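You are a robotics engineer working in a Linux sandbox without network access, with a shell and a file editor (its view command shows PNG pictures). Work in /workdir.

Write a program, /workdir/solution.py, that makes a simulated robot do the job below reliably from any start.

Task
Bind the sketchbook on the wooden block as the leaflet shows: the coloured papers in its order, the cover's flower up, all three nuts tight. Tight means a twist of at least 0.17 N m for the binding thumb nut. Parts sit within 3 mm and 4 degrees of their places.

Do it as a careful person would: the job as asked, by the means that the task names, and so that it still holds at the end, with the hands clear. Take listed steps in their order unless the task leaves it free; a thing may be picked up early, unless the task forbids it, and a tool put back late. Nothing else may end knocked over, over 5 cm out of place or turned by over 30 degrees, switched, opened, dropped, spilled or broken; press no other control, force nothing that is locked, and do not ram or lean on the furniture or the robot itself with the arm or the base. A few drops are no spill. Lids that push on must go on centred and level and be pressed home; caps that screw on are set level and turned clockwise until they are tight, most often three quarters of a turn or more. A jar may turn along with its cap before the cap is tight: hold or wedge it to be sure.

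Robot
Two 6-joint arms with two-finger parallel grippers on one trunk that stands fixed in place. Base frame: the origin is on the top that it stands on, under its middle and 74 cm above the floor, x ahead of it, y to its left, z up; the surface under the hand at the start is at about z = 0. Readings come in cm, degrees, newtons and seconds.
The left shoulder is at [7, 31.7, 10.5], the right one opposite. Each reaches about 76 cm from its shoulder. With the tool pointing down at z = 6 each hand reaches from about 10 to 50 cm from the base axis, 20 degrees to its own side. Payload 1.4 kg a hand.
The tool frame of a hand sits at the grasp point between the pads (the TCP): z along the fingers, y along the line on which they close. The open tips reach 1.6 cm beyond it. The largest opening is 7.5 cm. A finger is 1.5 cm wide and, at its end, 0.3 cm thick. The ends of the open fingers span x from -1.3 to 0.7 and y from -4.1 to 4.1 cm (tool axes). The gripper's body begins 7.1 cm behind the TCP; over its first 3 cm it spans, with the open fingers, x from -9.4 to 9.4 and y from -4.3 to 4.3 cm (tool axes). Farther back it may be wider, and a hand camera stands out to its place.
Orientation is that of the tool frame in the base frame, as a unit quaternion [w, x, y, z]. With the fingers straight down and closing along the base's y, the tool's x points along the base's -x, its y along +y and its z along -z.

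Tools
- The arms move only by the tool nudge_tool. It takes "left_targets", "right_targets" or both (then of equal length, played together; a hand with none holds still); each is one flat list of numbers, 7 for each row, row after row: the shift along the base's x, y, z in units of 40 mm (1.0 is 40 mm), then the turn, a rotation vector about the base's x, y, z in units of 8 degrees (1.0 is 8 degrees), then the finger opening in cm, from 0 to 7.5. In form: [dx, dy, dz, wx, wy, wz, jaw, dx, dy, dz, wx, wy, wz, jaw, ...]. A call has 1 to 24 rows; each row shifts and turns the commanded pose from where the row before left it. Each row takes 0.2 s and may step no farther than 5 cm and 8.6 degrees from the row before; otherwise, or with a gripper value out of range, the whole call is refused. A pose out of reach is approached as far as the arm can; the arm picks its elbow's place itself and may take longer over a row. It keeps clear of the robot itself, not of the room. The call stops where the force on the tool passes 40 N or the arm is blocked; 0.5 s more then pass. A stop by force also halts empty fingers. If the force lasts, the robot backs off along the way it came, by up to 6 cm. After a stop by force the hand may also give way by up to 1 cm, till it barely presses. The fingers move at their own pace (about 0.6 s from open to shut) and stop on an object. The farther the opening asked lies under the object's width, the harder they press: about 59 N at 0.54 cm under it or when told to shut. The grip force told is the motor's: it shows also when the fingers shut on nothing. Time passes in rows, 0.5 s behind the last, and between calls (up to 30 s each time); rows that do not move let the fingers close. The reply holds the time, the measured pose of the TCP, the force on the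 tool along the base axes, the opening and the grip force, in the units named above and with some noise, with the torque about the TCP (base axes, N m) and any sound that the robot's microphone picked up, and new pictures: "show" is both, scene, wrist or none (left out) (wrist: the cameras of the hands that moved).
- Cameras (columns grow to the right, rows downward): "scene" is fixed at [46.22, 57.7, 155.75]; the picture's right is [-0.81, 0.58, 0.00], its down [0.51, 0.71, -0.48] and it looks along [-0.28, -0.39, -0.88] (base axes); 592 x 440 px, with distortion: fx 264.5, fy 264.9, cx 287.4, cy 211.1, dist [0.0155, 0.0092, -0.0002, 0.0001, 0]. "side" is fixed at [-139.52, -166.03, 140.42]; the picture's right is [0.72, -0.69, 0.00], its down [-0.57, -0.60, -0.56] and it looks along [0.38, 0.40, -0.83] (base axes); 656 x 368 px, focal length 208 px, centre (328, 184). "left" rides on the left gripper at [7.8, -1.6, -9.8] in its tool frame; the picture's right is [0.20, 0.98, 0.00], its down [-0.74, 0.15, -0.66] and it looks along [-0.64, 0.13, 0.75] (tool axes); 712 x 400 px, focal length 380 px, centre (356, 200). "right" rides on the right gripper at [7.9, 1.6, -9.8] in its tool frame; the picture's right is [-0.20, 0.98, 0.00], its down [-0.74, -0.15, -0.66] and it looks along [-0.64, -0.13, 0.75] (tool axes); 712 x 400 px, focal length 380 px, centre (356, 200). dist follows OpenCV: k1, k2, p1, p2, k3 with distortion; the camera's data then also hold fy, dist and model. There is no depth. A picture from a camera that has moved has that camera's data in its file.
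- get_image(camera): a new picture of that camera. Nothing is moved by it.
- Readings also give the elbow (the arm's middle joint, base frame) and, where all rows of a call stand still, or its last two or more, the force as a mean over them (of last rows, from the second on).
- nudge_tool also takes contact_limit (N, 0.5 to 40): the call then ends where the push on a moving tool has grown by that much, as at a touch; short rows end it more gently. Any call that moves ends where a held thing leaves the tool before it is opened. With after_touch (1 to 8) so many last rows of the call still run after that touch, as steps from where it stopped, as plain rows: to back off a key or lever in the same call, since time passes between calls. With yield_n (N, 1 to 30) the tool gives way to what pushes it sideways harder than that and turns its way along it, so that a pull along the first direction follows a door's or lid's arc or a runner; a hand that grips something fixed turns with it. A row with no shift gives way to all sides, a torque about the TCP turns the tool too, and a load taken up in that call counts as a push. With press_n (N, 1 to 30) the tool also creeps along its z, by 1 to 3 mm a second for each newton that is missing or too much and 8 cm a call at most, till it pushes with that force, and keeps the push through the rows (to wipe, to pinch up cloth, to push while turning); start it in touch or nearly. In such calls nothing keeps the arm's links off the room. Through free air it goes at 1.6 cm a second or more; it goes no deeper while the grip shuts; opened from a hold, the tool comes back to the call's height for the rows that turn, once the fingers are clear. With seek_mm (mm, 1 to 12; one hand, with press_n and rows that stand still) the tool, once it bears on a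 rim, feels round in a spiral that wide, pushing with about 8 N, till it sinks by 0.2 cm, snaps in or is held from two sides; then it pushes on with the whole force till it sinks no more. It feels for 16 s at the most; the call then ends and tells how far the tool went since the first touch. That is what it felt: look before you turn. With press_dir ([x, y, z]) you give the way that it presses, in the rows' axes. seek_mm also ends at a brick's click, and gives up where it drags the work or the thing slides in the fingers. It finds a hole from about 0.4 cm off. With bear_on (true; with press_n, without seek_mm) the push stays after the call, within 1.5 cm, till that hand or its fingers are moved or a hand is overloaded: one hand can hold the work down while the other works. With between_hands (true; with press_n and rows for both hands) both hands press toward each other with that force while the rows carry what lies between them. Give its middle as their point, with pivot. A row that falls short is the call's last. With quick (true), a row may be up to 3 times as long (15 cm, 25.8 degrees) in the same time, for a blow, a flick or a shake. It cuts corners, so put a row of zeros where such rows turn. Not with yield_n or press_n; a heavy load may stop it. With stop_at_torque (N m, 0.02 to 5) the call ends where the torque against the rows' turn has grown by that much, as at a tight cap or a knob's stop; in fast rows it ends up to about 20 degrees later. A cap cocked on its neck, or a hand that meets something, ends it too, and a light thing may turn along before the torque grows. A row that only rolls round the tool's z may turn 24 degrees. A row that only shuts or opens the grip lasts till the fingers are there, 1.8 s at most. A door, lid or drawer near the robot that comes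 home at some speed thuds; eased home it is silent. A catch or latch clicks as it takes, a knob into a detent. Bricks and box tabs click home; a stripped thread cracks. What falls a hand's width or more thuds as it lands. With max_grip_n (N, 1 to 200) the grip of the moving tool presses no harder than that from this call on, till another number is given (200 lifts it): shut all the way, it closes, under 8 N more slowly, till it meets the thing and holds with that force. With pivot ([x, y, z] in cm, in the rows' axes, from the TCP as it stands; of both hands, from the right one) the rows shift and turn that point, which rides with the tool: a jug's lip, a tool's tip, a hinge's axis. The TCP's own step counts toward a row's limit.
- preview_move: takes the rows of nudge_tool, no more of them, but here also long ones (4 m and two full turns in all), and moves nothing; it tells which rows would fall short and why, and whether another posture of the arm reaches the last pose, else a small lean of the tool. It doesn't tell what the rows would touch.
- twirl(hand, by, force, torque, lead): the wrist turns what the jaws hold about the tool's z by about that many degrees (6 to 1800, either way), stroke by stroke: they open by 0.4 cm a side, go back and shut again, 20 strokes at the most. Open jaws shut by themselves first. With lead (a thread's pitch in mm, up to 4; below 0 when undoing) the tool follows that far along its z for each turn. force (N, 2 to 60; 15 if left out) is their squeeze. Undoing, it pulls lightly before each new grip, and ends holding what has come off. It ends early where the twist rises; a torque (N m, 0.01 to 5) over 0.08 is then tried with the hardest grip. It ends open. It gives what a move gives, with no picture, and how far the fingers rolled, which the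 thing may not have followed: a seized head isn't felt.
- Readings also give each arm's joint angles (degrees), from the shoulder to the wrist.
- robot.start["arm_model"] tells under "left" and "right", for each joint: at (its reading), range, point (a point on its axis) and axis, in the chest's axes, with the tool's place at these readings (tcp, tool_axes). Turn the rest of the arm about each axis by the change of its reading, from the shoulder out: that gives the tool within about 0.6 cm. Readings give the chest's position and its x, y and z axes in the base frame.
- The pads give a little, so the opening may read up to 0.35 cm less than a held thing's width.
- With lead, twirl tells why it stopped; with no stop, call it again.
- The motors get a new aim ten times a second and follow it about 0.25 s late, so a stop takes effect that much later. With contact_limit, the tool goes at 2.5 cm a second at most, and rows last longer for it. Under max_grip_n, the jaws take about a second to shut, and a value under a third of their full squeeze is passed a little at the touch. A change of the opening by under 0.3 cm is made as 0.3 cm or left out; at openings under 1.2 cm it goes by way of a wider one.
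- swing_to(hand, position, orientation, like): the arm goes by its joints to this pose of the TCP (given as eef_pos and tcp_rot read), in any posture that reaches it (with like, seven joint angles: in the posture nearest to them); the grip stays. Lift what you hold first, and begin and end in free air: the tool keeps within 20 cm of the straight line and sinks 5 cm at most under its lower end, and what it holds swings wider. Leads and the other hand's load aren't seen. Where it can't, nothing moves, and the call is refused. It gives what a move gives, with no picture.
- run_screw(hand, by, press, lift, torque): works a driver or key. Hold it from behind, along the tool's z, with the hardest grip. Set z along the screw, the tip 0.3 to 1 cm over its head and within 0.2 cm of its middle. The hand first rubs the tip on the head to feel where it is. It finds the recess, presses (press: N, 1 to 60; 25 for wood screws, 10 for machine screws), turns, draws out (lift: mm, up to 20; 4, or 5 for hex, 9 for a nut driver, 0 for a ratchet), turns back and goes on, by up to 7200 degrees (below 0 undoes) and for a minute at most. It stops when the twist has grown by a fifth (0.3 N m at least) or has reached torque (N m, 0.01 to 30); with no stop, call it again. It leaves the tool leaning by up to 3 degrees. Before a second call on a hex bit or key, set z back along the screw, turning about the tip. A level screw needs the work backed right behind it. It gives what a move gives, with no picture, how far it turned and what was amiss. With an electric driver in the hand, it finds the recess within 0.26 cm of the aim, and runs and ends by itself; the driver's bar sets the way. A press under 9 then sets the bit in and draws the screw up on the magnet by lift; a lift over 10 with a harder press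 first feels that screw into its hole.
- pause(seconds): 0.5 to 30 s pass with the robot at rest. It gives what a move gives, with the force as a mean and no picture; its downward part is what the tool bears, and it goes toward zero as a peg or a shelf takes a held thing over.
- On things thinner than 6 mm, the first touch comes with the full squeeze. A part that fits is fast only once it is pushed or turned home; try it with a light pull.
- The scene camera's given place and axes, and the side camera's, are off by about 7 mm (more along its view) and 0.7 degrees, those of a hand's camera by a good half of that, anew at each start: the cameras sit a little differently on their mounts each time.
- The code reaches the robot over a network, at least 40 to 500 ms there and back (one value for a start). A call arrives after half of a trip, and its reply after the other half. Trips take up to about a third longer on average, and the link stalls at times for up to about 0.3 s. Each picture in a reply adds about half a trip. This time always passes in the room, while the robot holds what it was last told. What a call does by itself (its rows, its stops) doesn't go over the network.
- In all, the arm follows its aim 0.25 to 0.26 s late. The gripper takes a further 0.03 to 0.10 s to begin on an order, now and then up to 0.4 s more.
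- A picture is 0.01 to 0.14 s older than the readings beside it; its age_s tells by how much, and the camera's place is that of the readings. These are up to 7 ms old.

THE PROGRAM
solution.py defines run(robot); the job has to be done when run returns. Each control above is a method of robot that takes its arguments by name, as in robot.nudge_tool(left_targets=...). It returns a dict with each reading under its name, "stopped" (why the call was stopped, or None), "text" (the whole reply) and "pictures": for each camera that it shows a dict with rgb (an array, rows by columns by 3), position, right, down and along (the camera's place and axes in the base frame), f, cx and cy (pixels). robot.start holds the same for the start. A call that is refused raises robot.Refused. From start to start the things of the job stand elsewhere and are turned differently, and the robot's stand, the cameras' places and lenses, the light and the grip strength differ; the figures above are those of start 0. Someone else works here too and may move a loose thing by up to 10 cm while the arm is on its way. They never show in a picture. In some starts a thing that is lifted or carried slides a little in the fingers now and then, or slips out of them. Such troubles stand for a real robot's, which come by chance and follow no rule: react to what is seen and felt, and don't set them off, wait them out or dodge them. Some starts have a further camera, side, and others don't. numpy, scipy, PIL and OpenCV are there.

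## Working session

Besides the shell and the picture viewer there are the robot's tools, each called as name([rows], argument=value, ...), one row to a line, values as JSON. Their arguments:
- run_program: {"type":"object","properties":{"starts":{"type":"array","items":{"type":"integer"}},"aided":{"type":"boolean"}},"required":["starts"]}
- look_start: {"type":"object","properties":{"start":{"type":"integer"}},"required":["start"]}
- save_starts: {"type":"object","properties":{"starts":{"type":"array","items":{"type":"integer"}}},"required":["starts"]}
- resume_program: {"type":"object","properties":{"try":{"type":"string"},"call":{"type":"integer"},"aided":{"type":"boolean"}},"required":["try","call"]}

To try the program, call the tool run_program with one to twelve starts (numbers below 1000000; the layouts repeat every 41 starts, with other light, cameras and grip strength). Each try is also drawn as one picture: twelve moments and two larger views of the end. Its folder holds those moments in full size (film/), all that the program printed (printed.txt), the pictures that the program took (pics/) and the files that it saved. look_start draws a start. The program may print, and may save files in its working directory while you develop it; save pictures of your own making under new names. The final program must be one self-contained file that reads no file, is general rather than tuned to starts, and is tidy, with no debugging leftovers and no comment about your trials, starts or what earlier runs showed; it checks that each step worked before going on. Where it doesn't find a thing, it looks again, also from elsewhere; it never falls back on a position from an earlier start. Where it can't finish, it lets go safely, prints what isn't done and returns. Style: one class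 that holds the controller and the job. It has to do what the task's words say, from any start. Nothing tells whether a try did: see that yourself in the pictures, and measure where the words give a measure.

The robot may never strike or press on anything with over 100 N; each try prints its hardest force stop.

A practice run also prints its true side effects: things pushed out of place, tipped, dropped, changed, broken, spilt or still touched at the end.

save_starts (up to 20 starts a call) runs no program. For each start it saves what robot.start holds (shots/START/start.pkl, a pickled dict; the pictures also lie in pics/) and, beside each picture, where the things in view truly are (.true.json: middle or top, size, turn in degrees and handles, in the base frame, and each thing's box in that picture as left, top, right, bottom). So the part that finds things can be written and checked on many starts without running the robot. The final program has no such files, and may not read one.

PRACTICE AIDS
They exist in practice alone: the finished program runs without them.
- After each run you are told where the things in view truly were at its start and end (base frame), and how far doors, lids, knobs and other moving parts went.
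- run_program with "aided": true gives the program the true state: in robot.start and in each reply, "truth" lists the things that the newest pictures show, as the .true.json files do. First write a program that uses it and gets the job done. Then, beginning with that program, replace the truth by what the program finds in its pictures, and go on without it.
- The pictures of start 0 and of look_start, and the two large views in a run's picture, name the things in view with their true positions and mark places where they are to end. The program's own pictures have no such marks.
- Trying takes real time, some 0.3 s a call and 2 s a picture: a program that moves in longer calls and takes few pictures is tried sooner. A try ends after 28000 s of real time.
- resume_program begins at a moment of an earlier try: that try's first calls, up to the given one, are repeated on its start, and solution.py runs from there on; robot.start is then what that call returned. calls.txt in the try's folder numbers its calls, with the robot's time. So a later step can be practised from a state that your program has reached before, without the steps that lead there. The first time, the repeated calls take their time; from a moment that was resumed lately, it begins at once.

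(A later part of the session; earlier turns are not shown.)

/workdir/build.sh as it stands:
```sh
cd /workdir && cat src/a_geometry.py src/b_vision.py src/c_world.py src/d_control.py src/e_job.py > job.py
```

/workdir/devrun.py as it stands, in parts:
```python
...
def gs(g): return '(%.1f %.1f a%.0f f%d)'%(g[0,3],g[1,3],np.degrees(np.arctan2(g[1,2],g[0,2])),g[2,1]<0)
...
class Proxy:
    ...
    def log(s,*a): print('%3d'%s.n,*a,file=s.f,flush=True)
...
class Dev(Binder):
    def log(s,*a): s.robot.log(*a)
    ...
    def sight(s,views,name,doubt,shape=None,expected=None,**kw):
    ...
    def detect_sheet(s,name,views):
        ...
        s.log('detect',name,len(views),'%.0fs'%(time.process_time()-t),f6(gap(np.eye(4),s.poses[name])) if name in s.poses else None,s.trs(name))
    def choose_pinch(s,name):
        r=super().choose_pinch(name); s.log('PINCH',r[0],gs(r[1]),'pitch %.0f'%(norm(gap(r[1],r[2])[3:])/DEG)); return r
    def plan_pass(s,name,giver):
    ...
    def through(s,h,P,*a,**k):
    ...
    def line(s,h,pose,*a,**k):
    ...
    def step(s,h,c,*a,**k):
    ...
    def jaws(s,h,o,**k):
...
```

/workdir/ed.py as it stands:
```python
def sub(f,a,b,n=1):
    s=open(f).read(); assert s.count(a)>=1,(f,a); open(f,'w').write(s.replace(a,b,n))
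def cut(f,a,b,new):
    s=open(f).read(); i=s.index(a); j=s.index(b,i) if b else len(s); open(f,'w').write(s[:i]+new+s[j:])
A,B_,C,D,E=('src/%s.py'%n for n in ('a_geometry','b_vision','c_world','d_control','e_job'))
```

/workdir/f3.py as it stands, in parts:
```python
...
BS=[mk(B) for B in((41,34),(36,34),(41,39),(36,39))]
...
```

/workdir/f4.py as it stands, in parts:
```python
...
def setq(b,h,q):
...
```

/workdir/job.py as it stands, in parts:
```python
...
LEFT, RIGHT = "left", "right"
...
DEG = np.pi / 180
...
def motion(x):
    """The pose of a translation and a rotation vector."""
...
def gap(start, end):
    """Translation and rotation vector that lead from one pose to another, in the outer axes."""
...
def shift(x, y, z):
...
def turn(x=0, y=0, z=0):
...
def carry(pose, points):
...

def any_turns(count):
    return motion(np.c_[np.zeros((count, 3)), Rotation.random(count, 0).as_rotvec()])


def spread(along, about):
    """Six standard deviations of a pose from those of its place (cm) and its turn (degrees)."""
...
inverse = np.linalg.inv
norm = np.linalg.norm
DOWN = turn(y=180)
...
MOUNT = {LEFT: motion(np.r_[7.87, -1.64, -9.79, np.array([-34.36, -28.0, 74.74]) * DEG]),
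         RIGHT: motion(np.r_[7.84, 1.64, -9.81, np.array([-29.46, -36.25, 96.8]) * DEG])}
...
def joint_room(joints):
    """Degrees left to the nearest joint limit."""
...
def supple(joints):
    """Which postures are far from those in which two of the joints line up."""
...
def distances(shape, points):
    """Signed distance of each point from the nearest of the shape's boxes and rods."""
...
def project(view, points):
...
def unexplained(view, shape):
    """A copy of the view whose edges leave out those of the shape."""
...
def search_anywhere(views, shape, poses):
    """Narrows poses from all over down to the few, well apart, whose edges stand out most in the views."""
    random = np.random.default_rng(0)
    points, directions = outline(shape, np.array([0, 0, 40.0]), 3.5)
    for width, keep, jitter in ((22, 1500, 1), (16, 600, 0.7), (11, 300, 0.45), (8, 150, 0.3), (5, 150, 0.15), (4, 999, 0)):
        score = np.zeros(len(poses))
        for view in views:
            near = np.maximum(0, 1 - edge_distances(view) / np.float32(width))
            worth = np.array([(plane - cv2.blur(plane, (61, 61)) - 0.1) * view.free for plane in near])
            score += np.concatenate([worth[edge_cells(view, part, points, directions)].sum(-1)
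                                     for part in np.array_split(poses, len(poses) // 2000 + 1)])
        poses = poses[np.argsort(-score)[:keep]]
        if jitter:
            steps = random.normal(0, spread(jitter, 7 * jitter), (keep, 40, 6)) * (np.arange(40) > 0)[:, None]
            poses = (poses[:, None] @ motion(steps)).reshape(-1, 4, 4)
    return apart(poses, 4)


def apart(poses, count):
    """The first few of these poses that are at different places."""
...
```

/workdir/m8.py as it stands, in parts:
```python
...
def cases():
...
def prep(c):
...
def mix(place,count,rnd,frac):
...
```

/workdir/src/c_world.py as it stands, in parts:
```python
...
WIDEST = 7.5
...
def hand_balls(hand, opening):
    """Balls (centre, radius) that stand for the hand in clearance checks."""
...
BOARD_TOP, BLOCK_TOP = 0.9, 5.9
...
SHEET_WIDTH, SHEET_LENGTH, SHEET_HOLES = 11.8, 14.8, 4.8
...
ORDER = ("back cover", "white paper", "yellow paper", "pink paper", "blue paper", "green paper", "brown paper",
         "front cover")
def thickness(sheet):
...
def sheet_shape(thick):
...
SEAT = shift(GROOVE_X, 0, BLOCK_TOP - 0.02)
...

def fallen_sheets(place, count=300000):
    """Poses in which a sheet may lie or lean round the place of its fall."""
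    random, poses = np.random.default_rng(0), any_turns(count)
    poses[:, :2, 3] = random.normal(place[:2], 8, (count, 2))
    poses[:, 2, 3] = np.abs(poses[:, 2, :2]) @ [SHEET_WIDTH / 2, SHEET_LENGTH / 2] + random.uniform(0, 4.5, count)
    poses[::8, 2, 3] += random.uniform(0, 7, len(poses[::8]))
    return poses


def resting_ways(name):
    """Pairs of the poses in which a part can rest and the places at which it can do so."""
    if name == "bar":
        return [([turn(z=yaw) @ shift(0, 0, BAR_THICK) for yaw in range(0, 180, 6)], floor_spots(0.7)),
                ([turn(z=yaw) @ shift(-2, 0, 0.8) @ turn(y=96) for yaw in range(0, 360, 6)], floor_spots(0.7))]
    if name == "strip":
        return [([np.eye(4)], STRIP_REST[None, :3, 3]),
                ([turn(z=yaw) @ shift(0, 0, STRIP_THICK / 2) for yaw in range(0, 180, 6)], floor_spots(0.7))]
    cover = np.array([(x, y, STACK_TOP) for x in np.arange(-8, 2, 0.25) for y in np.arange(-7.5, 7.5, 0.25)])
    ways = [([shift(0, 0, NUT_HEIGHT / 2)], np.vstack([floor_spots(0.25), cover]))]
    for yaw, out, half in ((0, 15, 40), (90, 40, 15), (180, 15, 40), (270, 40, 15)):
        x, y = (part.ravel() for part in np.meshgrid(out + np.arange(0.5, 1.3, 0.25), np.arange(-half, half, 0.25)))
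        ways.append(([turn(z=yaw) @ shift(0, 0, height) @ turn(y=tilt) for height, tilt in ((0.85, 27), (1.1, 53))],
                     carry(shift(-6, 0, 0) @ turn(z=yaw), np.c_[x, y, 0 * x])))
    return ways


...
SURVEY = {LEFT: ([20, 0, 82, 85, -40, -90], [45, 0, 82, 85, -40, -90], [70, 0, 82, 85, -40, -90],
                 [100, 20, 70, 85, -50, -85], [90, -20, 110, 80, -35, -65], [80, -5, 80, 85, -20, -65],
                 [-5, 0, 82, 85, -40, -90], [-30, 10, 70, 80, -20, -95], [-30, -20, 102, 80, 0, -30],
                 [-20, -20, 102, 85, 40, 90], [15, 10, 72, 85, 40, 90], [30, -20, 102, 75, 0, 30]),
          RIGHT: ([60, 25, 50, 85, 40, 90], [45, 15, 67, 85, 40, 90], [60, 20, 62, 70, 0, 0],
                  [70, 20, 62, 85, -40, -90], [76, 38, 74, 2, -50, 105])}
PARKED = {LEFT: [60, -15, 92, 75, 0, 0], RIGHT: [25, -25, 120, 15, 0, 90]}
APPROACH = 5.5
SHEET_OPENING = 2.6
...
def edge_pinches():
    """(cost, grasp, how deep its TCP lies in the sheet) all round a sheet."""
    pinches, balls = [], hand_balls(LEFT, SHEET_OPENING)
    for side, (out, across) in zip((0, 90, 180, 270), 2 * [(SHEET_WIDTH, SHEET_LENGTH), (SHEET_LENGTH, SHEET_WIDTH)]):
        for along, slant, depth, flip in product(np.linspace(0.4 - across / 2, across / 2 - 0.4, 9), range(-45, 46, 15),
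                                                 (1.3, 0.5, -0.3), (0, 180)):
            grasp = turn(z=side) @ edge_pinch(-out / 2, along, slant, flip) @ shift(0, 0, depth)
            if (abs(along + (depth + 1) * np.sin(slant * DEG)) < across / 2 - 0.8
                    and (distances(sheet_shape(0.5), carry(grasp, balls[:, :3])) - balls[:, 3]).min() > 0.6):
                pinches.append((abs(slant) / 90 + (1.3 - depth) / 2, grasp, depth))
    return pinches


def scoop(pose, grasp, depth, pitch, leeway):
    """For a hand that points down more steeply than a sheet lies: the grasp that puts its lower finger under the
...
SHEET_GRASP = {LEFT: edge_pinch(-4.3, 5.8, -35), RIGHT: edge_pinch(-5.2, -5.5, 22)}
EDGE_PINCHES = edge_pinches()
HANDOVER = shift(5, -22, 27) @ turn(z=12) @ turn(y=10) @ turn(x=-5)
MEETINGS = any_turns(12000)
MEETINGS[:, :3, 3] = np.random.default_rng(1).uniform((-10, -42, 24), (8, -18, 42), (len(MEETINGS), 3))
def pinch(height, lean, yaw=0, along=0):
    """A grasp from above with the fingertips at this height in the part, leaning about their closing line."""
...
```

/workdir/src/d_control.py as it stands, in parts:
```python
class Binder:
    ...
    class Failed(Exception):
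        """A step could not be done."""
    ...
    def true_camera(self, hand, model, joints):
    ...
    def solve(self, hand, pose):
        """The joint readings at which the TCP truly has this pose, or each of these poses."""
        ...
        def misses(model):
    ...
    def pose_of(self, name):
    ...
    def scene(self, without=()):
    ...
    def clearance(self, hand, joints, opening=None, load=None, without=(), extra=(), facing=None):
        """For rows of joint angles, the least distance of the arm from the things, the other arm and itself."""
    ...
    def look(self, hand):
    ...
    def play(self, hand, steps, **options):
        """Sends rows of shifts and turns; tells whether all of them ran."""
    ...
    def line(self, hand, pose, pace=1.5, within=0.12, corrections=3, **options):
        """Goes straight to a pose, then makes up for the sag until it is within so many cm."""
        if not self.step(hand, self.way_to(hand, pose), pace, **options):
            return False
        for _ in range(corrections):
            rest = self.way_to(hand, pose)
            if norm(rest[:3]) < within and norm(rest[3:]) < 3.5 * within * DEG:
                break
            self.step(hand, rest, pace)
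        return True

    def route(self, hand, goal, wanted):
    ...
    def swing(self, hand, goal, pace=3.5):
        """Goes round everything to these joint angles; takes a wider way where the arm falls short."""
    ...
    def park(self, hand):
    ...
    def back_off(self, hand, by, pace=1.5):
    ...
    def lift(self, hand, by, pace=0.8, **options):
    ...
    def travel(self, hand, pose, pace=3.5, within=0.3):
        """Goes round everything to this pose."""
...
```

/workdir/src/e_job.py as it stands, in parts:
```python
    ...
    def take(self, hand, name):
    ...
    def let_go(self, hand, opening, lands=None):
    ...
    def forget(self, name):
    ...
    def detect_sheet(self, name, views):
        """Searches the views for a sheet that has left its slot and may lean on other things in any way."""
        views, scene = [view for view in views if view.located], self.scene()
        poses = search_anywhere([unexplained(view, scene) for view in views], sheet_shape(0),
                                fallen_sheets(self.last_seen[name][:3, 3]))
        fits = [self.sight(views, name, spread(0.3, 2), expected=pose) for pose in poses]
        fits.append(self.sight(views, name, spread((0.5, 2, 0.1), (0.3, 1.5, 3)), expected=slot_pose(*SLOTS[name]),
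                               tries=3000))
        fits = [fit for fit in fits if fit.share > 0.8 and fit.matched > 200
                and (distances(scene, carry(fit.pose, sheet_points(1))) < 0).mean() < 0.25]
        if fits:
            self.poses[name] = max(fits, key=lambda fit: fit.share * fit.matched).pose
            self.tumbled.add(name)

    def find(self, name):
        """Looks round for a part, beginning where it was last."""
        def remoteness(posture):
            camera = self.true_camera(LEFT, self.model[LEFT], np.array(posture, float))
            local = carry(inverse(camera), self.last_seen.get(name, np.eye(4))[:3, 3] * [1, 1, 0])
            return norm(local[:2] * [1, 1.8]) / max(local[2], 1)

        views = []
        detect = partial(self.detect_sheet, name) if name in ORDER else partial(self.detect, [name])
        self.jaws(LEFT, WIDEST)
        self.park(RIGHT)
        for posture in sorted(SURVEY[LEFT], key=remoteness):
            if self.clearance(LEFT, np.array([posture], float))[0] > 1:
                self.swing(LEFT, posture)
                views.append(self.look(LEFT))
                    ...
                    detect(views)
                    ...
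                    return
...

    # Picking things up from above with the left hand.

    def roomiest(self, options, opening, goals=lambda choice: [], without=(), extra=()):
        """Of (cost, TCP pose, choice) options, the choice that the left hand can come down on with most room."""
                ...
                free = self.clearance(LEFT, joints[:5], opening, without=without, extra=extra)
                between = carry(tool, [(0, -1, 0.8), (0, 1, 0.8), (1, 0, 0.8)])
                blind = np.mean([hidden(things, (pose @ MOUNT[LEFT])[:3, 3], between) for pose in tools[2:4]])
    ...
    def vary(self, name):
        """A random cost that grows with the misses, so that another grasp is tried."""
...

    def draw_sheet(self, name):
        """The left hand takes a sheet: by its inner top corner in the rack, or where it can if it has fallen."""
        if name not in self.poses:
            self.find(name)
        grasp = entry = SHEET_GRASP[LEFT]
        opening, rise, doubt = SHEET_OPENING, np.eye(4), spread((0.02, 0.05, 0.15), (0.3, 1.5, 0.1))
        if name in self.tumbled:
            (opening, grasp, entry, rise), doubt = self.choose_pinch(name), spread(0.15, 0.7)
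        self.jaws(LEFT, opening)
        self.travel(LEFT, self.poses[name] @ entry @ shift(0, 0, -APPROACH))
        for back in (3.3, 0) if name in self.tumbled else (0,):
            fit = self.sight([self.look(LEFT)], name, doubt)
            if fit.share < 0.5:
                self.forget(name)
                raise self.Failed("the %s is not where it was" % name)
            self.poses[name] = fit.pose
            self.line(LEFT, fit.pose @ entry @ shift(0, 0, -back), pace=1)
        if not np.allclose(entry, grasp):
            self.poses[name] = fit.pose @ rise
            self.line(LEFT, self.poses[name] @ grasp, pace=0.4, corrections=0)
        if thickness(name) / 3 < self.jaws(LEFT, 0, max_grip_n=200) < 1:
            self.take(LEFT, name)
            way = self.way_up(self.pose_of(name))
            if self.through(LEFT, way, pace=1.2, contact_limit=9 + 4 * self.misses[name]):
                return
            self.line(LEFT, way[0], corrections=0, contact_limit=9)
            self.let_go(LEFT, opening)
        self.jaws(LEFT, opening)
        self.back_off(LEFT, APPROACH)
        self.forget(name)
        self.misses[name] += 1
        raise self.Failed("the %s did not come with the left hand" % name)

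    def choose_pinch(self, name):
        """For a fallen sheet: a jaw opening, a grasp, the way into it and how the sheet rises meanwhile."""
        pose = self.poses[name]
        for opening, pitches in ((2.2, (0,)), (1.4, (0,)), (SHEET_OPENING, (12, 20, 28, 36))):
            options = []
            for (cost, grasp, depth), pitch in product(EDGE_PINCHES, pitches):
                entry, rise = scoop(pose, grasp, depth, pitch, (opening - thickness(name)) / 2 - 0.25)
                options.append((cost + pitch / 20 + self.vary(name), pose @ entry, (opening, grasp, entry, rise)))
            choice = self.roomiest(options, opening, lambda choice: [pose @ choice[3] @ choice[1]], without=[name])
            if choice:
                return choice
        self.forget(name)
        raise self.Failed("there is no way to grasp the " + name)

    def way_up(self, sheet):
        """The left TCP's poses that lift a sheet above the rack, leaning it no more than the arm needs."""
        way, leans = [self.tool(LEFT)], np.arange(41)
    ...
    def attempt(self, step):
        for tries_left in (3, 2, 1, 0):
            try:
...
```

```bash
cd /workdir; cat > m9.py <<'E'
from m8 import *
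C=cases(); ims=[]
for c in (C[0],C[1],C[9]):
    b,vs=prep(c); fr=[unexplained(v,b.scene()) for v in vs]
    P=search_anywhere(fr,sheet_shape(0),mix(c[2],300000,np.random.default_rng(0),.2)); print(c[:4],[p[:3,3] for p in P])
    o=np.argsort([norm((project(v,c[3][None])[0]-[356,150])*[1,1.5]) for v in vs])[:2]
    row=[]
    for k in o:
        im=(255*(vs[k].rgb[:,:,::-1]/255.)**.75).astype(np.uint8); im[fr[k].distances.min(0)==0]=(0,0,255); u=project(vs[k],c[3][None])[0]; cv2.circle(im,(int(u[0]),int(u[1])),4,(0,255,0),-1); row.append(im)
    ims.append(np.hstack(row))
cv2.imwrite('m.png',np.vstack(ims))
E
python3 m9.py
```

```text
('021_start83', 'back cover', array([  2.45, -25.53,  22.2 ]), array([  5.7, -15.4,   6.7])) [array([ -8.27, -25.16,   0.86]), array([ 28.54, -30.18,   4.03]), array([ 27.38, -29.66,   5.2 ]), array([ -8.23, -25.34,   2.47])]
('021_start83', 'back cover', array([  4.48, -16.93,  19.55]), array([  8. , -16.4,   5.1])) [array([  7.58, -16.58,   6.77]), array([  8.7 , -14.82,   5.13]), array([  7.77, -14.98,   6.31]), array([ 1.25, -9.29,  4.57])]
('021_start88', 'green paper', array([  2.72, -13.61,  21.88]), array([  8. , -14.7,   5.2])) [array([  8.23, -14.44,   5.7 ]), array([ 14.87, -11.19,   5.3 ]), array([ 3.79, -8.08, 10.33]), array([13.93, -5.51,  8.84])]
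```

View /workdir/m.png

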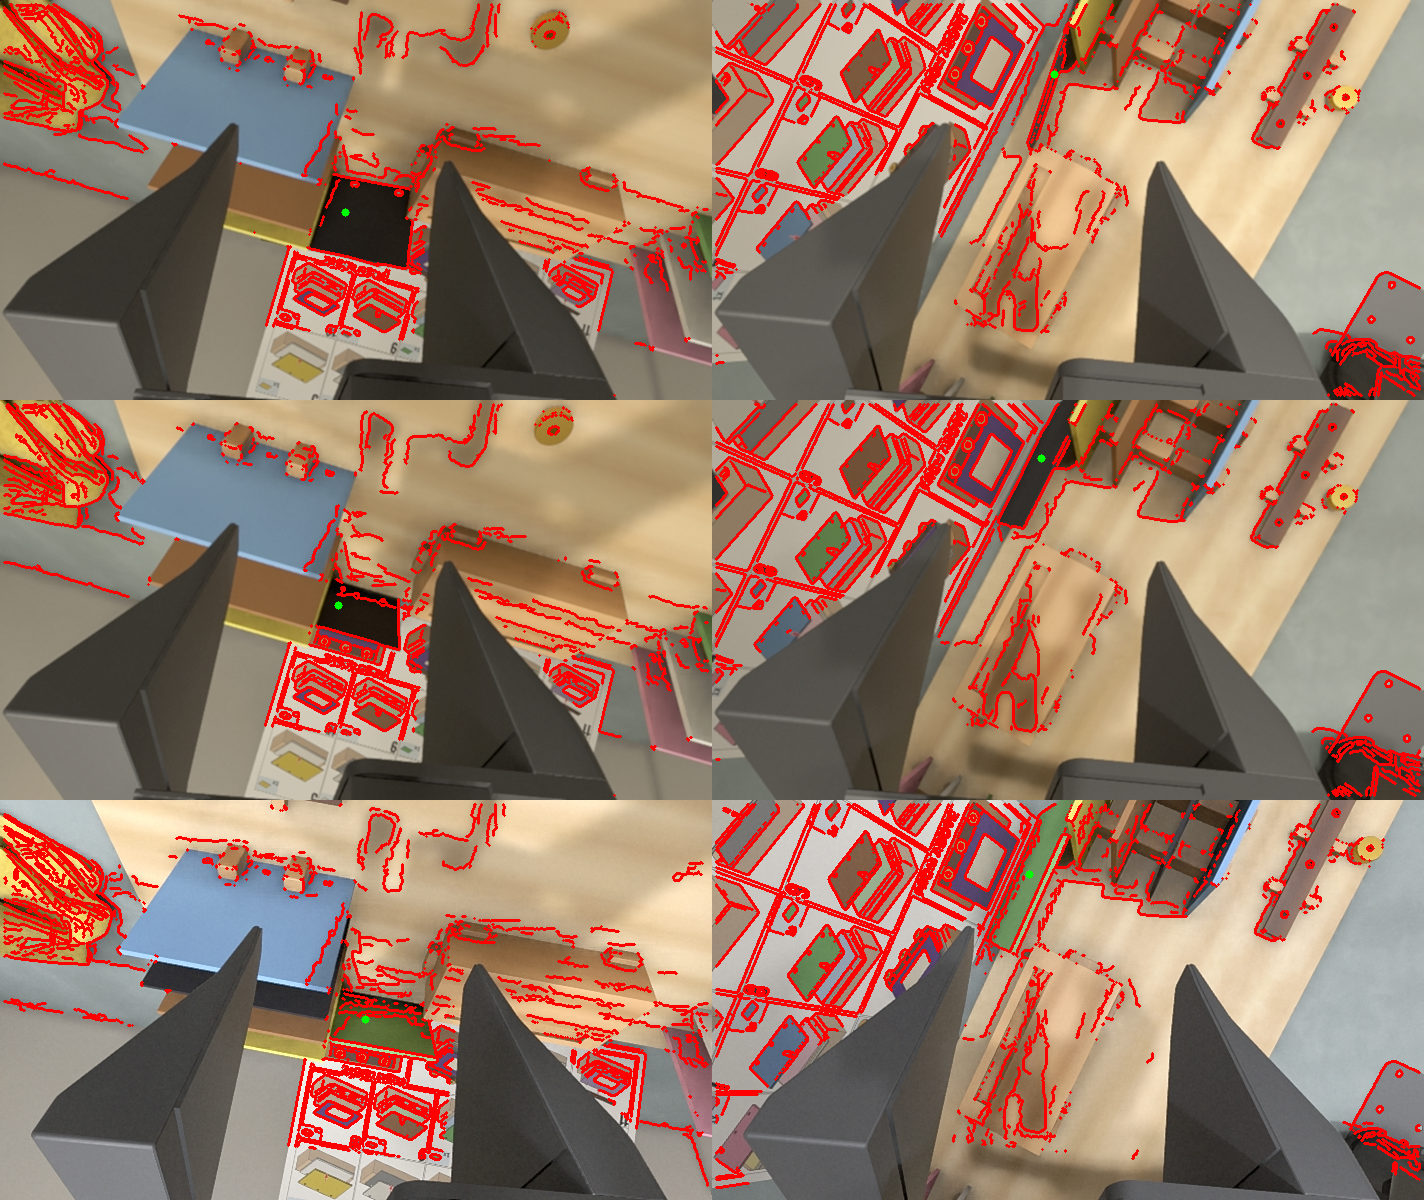

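```bash
cd /workdir; cat > e8.py <<'E'
from ed import *
sub(A,'''def any_turns(count):
    return motion(np.c_[np.zeros((count, 3)), Rotation.random(count, 0).as_rotvec()])''','''def any_turns(count, random):
    return motion(np.c_[np.zeros((count, 3)), Rotation.from_quat(random.normal(size=(count, 4))).as_rotvec()])''')
sub(C,'any_turns(12000)','any_turns(12000, np.random.default_rng(0))')
cut(C,'def fallen_sheets(','def resting_ways(','''def fallen_sheets(place, random, count=300000):
    """Poses in which a sheet may lie or lean round the place of its fall; many have only tipped over in the rack."""
    poses, tipped = any_turns(count, random), count // 6
    poses[:, :2, 3] = random.normal(place[:2], 7, (count, 2))
    poses[:tipped] = (motion(random.normal(np.r_[place, 0, 0, 0], spread((6, 3, 0), 6), (tipped, 6)))
                      @ motion(random.uniform(0, np.pi, (tipped, 1)) * [0, 0, 0, 0, 1, 0]))
    poses[:, 2, 3] = np.abs(poses[:, 2, :2]) @ [SHEET_WIDTH / 2, SHEET_LENGTH / 2] + random.uniform(0, 4.5, count)
    poses[::8, 2, 3] += random.uniform(0, 9, len(poses[::8]))
    return poses


''')
sub(B_,'return apart(poses, 4)','return apart(poses, 6)')
sub(B_,'''        poses = poses[np.argsort(-score)[:keep]]
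''','''        poses = poses[np.argsort(-score)]
        _, firsts = np.unique(np.round(gap(np.eye(4), poses[:20 * keep]) / spread(jitter + 0.1, 9 * jitter + 1)),
                              return_index=True, axis=0)
        poses = poses[np.sort(firsts)[:keep]]
''')
sub(E,'fallen_sheets(self.last_seen[name][:3, 3]))','fallen_sheets(self.last_seen[name][:3, 3], self.random))')
sub(E,'self.sight(views, name, spread(0.3, 2), expected=pose) for pose in poses]','self.sight(views, name, spread(0.8, 6), expected=pose, tries=2000, step=0.5) for pose in poses]')
sub(E,'''                               tries=3000))
        fits = [fit for fit in fits if fit.share > 0.8 and fit.matched > 200''','''                               tries=2000, step=0.5))
        fits = [fit for fit in fits if fit.share > 0.8 and fit.matched > 100''')
cut(E,'    def find(self, name):','    # Picking things up','''    def outlooks(self, place):
        """Postures from which the left camera sees a place from a few sides."""
        tilts, spins = self.random.uniform(-DEG, DEG, (2, 800, 1)) * [[[0, 0, 0, 32, 0, 0]], [[0, 0, 0, 0, 0, 180]]]
        cameras = (shift(*place) @ motion(self.random.permutation(spins)) @ motion(tilts) @ motion(spins)
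                   @ DOWN @ shift(0, 0, -36) @ turn(x=-13))
        joints, chosen = self.solve(LEFT, cameras @ inverse(MOUNT[LEFT])), []
        for k in np.flatnonzero(supple(joints) & (joint_room(joints) > 10)):
            if (len(chosen) < 3 and all(norm(cameras[k, :3, 3] - cameras[other, :3, 3]) > 12 for other in chosen)
                    and self.clearance(LEFT, joints[k:k + 1]) > 4):
                chosen.append(k)
        return list(joints[chosen])

    def find(self, name):
        """Looks for a part from several sides of where it was last, and then all round."""
        def remoteness(posture):
            local = carry(inverse(self.true_camera(LEFT, self.model[LEFT], np.array(posture, float))), place)
            return norm(local[:2] * [1, 1.8]) / max(local[2], 1)

        views, detect = [], partial(self.detect_sheet, name) if name in ORDER else partial(self.detect, [name])
        place = np.r_[self.last_seen[name][:2, 3] if name in self.last_seen else self.random.uniform((-22, -20), (0, 40)), 3]
        self.jaws(LEFT, WIDEST)
        self.park(RIGHT)
        self.trim[LEFT] = np.eye(4)
        for posture in self.outlooks(place) + sorted(SURVEY[LEFT], key=remoteness):
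            if self.clearance(LEFT, np.array([posture], float)) > 1:
                with suppress(self.Failed):
                    self.swing(LEFT, posture)
                views.append(self.look(LEFT))
                if len(views) in ((4, 6, 9) if name in ORDER else (2, 3, 5, 9)):
                    detect(views)
                if name in self.poses:
                    return
        detect(views)
        if name not in self.poses:
            raise self.Failed("the %s was not found" % name)

''')
sub(E,'goals=lambda choice: [], without=(), extra=()):','goals=lambda choice: [], without=(), extra=(), shut=None):')
sub(E,'''                between = carry(''','''                if shut and free.min() > -0.2:
                    free = np.append(free, self.clearance(LEFT, joints[5:6], shut, without=without) - 0.1)
                between = carry(''')
cut(E,'    def choose_pinch(','    def way_up(','''    def choose_pinch(self, name):
        """For a fallen sheet: a jaw opening, a grasp, the way into it and how the sheet rises meanwhile."""
        pose, thick = self.poses[name], thickness(name)
        for opening, pitches in ((2.2, (0,)), (1.4, (0,)), (SHEET_OPENING, (12, 21, 28, 35))):
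            options, balls = [], hand_balls(LEFT, opening)
            for (cost, grasp, depth), pitch in product(EDGE_PINCHES, pitches):
                if pitch or depth > -0.5:
                    entry, rise = scoop(pose, grasp, depth, pitch, (opening - thick) / 2 - min(0.3 + depth / 3, 0.3))
                    if (distances(self.shapes[name], carry(entry, balls[:, :3])) - balls[:, 3]).min() > 0:
                        options.append((cost + pitch / 20 + self.vary(name), pose @ entry, (opening, grasp, entry, rise)))
            choice = self.roomiest(options, opening, lambda choice: [pose @ choice[3] @ choice[1]], [name], shut=thick)
            if choice:
                return choice
        return None

''')
sub(C,'(1.3, 0.5, -0.3), (0, 180)','(1.3, 0.5, -0.2, -0.65), (0, 180)')
E
python3 e8.py; sh build.sh; cat > m10.py <<'E'
from f4 import *
import time,sys
for b in BS[int(sys.argv[1])::2][:2]:
    b.poses['bar']=SEAT; setq(b,RIGHT,np.array(PARKED[RIGHT],float)); print('foot',b.model[LEFT][:2])
    for y in (12,18,24,30,-12,-36):
        o=''
        for yaw in (0,45,90):
            b.poses['front cover']=shift(-19.6,y,1.05)@turn(z=yaw); t=time.time(); c=b.choose_pinch('front cover')
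            o+=' | '+('-' if c is None else 'p%.0f (%.1f %.1f) fr %.2f'%(norm(gap(c[1],c[2])[3:])/DEG,c[1][0,3],c[1][1,3],b.clearance(LEFT,b.solve(LEFT,[b.poses['front cover']@c[2]]),2.6,without=['front cover'])[0]))
        print(y,o,'%.0fs'%(time.time()-t),flush=True)
E
(python3 m10.py 0 > o0.txt 2>&1 &  python3 m10.py 1 > o1.txt 2>&1; wait); cat o0.txt o1.txt
```

```text
foot [-34.98  -4.  ]
12  | p21 (-6.5 5.1) fr 0.28 | p21 (2.3 7.9) fr 0.28 | p21 (4.0 8.0) fr 0.28 6s
18  | p21 (-6.6 3.5) fr 0.28 | p21 (-6.1 5.3) fr -0.02 | p21 (2.6 8.0) fr 0.28 4s
24  | p21 (-6.6 -3.5) fr 0.28 | p21 (-6.6 5.2) fr 0.28 | p21 (-4.3 8.0) fr 0.28 4s
30  | p21 (-6.5 -3.7) fr 0.28 | p21 (-6.6 5.2) fr 0.28 | p21 (1.2 8.0) fr 0.28 4s
-12  | - | p35 (-6.6 -1.8) fr 0.15 | - 7s
-36  | p35 (-4.1 8.1) fr 0.15 | - | p35 (6.6 5.2) fr 0.15 5s
foot [-34.98  -9.  ]
12  | p21 (-6.6 3.5) fr 0.28 | p21 (-6.1 5.3) fr -0.02 | p21 (2.6 8.0) fr 0.28 4s
18  | p21 (-6.6 -1.8) fr 0.28 | p21 (-6.6 5.2) fr 0.28 | p21 (-2.9 8.0) fr 0.28 4s
24  | p21 (-6.5 -3.7) fr 0.28 | p21 (-6.6 5.2) fr 0.28 | p21 (2.6 8.0) fr 0.28 4s
30  | p21 (-6.5 -0.2) fr 0.28 | p21 (-6.6 5.2) fr 0.28 | p21 (-4.3 8.0) fr 0.28 4s
-12  | p35 (-3.2 -7.9) fr 0.15 | p35 (-6.5 -0.2) fr 0.15 | p35 (-6.4 4.0) fr 0.15 6s
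-36  | p35 (-4.1 8.1) fr 0.15 | p35 (1.4 8.1) fr 0.15 | p35 (6.6 5.2) fr 0.15 5s
foot [-29.98  -4.  ]
12  | p28 (-6.5 5.1) fr 0.21 | p28 (2.3 7.9) fr 0.21 | p28 (4.0 8.0) fr 0.21 7s
18  | p21 (-6.5 5.1) fr 0.28 | p28 (2.3 7.9) fr 0.21 | p21 (4.0 8.0) fr 0.28 4s
24  | p21 (-6.5 5.1) fr 0.28 | p21 (-6.5 0.2) fr 0.28 | p21 (4.0 8.0) fr 0.28 4s
30  | p21 (-6.5 1.6) fr 0.28 | p21 (-6.6 0.0) fr 0.28 | p21 (-0.2 8.0) fr 0.28 4s
-12  | - | - | - 5s
-36  | p35 (-4.1 8.1) fr 0.15 | p35 (4.3 8.0) fr 0.14 | p35 (6.5 5.1) fr 0.15 4s
foot [-29.98  -9.  ]
12  | p21 (-6.5 5.1) fr 0.28 | p28 (2.3 7.9) fr 0.21 | p28 (4.0 8.0) fr 0.21 5s
18  | p21 (-6.5 5.1) fr 0.28 | p21 (-6.5 0.2) fr 0.28 | p21 (4.0 8.0) fr 0.28 3s
24  | p21 (-6.5 3.3) fr 0.28 | p21 (-6.6 0.0) fr 0.28 | p21 (1.2 8.0) fr 0.28 3s
30  | p21 (-6.5 -3.7) fr 0.28 | p21 (-6.6 0.0) fr 0.28 | p21 (-4.3 8.0) fr 0.28 4s
-12  | - | - | - 3s
-36  | p35 (-4.1 8.1) fr 0.15 | - | p35 (6.6 3.5) fr 0.05 4s
```

```bash
cd /workdir; cat > e9.py <<'E'
from ed import *
sub(E,'(opening - thick) / 2 - min(0.3 + depth / 3, 0.3))','(opening - thick) / 2 - 0.25)')
sub(D,'''            self.step(hand, rest, pace)
        return True
''','''            if not self.step(hand, rest, pace, **options):
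                return False
        return True
''')
cut(E,'    def draw_sheet(','    def choose_pinch(','''    def draw_sheet(self, name):
        """The left hand takes a sheet: by its inner top corner in the rack, or where it can if it has fallen."""
        if name not in self.poses:
            self.find(name)
        opening = self.pinch_fallen(name) if name in self.tumbled else self.pinch_racked(name)
        if thickness(name) / 3 < self.jaws(LEFT, 0, max_grip_n=200) < 1:
            self.take(LEFT, name)
            way = self.way_up(self.pose_of(name))
            if self.through(LEFT, way, pace=1.2, contact_limit=9 + 3 * self.misses[name]):
                return
            self.line(LEFT, way[0], corrections=0, contact_limit=9)
            self.let_go(LEFT, opening)
        self.jaws(LEFT, opening)
        raise self.give_up(name)

    def give_up(self, name):
        self.back_off(LEFT, APPROACH)
        self.forget(name)
        self.misses[name] += 1
        return self.Failed("the left hand did not get the " + name)

    def resight(self, name, doubt, least):
        fit = self.sight([self.look(LEFT)], name, doubt)
        if fit.share < least:
            self.forget(name)
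            raise self.Failed("the %s is not where it was" % name)
        self.poses[name] = fit.pose
        return fit.pose

    def pinch_racked(self, name):
        """Brings the open fingers round the corner of a sheet in its slot; gives their opening."""
        self.jaws(LEFT, SHEET_OPENING)
        self.travel(LEFT, self.poses[name] @ SHEET_GRASP[LEFT] @ shift(0, 0, -APPROACH))
        pose = self.resight(name, spread((0.02, 0.05, 0.15), (0.3, 1.5, 0.1)), 0.6)
        self.line(LEFT, pose @ SHEET_GRASP[LEFT], pace=1)
        return SHEET_OPENING

    def pinch_fallen(self, name):
        """Brings the open fingers round the edge of a fallen sheet, scooping it up if need be; gives their opening."""
        choice = self.choose_pinch(name)
        if choice is None:
            self.drag_sheet(name)
            self.find(name)
            choice = self.choose_pinch(name)
        if choice is None:
            self.forget(name)
            raise self.Failed("there is no way to grasp the " + name)
        opening, grasp, entry, rise = choice
        self.jaws(LEFT, opening)
        self.travel(LEFT, self.poses[name] @ entry @ shift(0, 0, -APPROACH))
        for back in (3.3, 0):
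            pose = self.resight(name, spread(0.15, 0.7), 0.65)
            if not self.line(LEFT, pose @ entry @ shift(0, 0, -back), pace=1, within=0.08, contact_limit=10):
                raise self.give_up(name)
        if not np.allclose(entry, grasp):
            self.poses[name] = pose @ rise
            if not self.line(LEFT, pose @ rise @ grasp, pace=0.4, corrections=0, contact_limit=12):
                raise self.give_up(name)
        return opening

    def drag_sheet(self, name):
        """Slides a sheet that lies flat on the board until it overhangs the board's near edge."""
        x, y, z = self.poses[name][:3, 3]
        way = np.array([-19.6 - x, np.clip(y, 20, 28) - y, 0, 0, 0, 0])
        tools = [shift(x, y, z + thickness(name) / 2) @ pinch(0, lean, yaw) for lean in (0, 15) for yaw in range(0, 360, 20)]
        tool = self.roomiest([(5 * tool[2, 2], tool, tool) for tool in tools], 2, lambda tool: [motion(way) @ tool], [name])
        if tool is not None and BOARD_TOP < z < 2.2 and x < -6 and y > -15:
            self.jaws(LEFT, 2)
            self.travel(LEFT, shift(0, 0, 3) @ tool)
            self.line(LEFT, shift(0, 0, 0.4) @ tool, pace=0.6)
            self.play(LEFT, [np.zeros(6)] * 6, press_n=4, press_dir=[0, 0, -1])
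            self.step(LEFT, way, pace=0.6, press_n=4, press_dir=[0, 0, -1])
            self.lift(LEFT, 4)
            self.poses[name] = motion(way) @ self.poses[name]
        self.forget(name)

''')
sub(E,'for tries_left in (3, 2, 1, 0):','for tries_left in range(5, -1, -1):')
sub('devrun.py',"s.log('PINCH',r[0],gs(r[1]),'pitch %.0f'%(norm(gap(r[1],r[2])[3:])/DEG)); return r","s.log('PINCH',*((r[0],gs(r[1]),'pitch %.0f'%(norm(gap(r[1],r[2])[3:])/DEG)) if r else [None])); return r")
E
python3 e9.py; sh build.sh; cat > m11.py <<'E'
from m8 import *
for c in cases()[int(sys.argv[1])::2]:
    b,vs=prep(c); r=''; t=time.time()
    for seed in range(2):
        b.poses.pop(c[1],None); b.detect_sheet(c[1],vs); r+=' %.1f'%norm(b.poses[c[1]][:3,3]-c[3]) if c[1] in b.poses else ' -'
    setq(b,RIGHT,np.array(PARKED[RIGHT],float)); t=time.time()-t
    ch=b.choose_pinch(c[1]) if c[1] in b.poses else None
    print(c[0][-2:],c[1],c[3],r,'%.0fs'%t,ch and (ch[0],ch[1][:2,3],int(norm(gap(ch[1],ch[2])[3:])/DEG)),len(b.outlooks(np.r_[c[2][:2],3])),flush=True)
E
(python3 m11.py 0 > o0.txt 2>&1 &  python3 m11.py 1 > o1.txt 2>&1; wait); cat o0.txt o1.txt
```

```text
83 back cover [  5.7 -15.4   6.7]  - - 9s None 3
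84 white paper [ 0.8 25.5  6.8]  0.0 0.0 11s (2.2, array([-3.48, -6.27]), 0) 2
85 yellow paper [  2.5 -25.2   9.1]  0.1 0.1 10s (2.2, array([-6.1, -3.5]), 0) 2
87 blue paper [-14.2 -25.1   3.2]  0.1 0.1 9s (2.6, array([-1.71,  6.14]), 21) 3
88 green paper [-5.5 25.4  9.1]  0.0 0.0 11s (2.2, array([-6.1 , -5.25]), 0) 3
89 brown paper [  1.1 -19.    8. ]  0.1 0.1 9s (2.6, array([ 3.47, -6.27]), 28) 3
90 front cover [ -2.3 -11.9   9.6]  0.1 0.1 10s (2.2, array([-4.64,  0.34]), 0) 2
91 brown paper [ 15.  -31.8   0.7]  0.1 0.1 9s None 2
93 blue paper [-13.9 -25.3   3.2]  0.1 0.1 9s (2.6, array([-0.34,  6.14]), 21) 2
83 back cover [  8.  -16.4   5.1]  - - 12s None 3
84 white paper [  0.7 -12.5  10. ]  0.1 0.1 8s (2.6, array([ 6.1 , -5.25]), 12) 3
85 yellow paper [  6.9 -22.    3.9]  0.1 0.1 8s (2.6, array([-4.64,  6.66]), 21) 2
87 blue paper [  2.  -19.1  13. ]  0.1 0.1 10s (2.2, array([-4.46,  6.14]), 0) 3
88 green paper [  8.  -14.7   5.2]  0.1 0.1 11s (2.2, array([-4.64,  3.16]), 0) 2
90 front cover [-4.6 25.5  9.4]  0.1 0.1 10s (2.2, array([-5.16, -6.14]), 0) 3
91 brown paper [  8.  -16.3   5.2]  0.1 0.1 10s (2.2, array([-4.64,  4.91]), 0) 2
92 green paper [-5.7 25.2  9.4]  0.0 0.0 9s (2.2, array([-5.16, -6.14]), 0) 2
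93 blue paper [  2.7 -14.8   7.4]  0.1 0.1 9s (2.2, array([ 4.37, -6.97]), 0) 3
```

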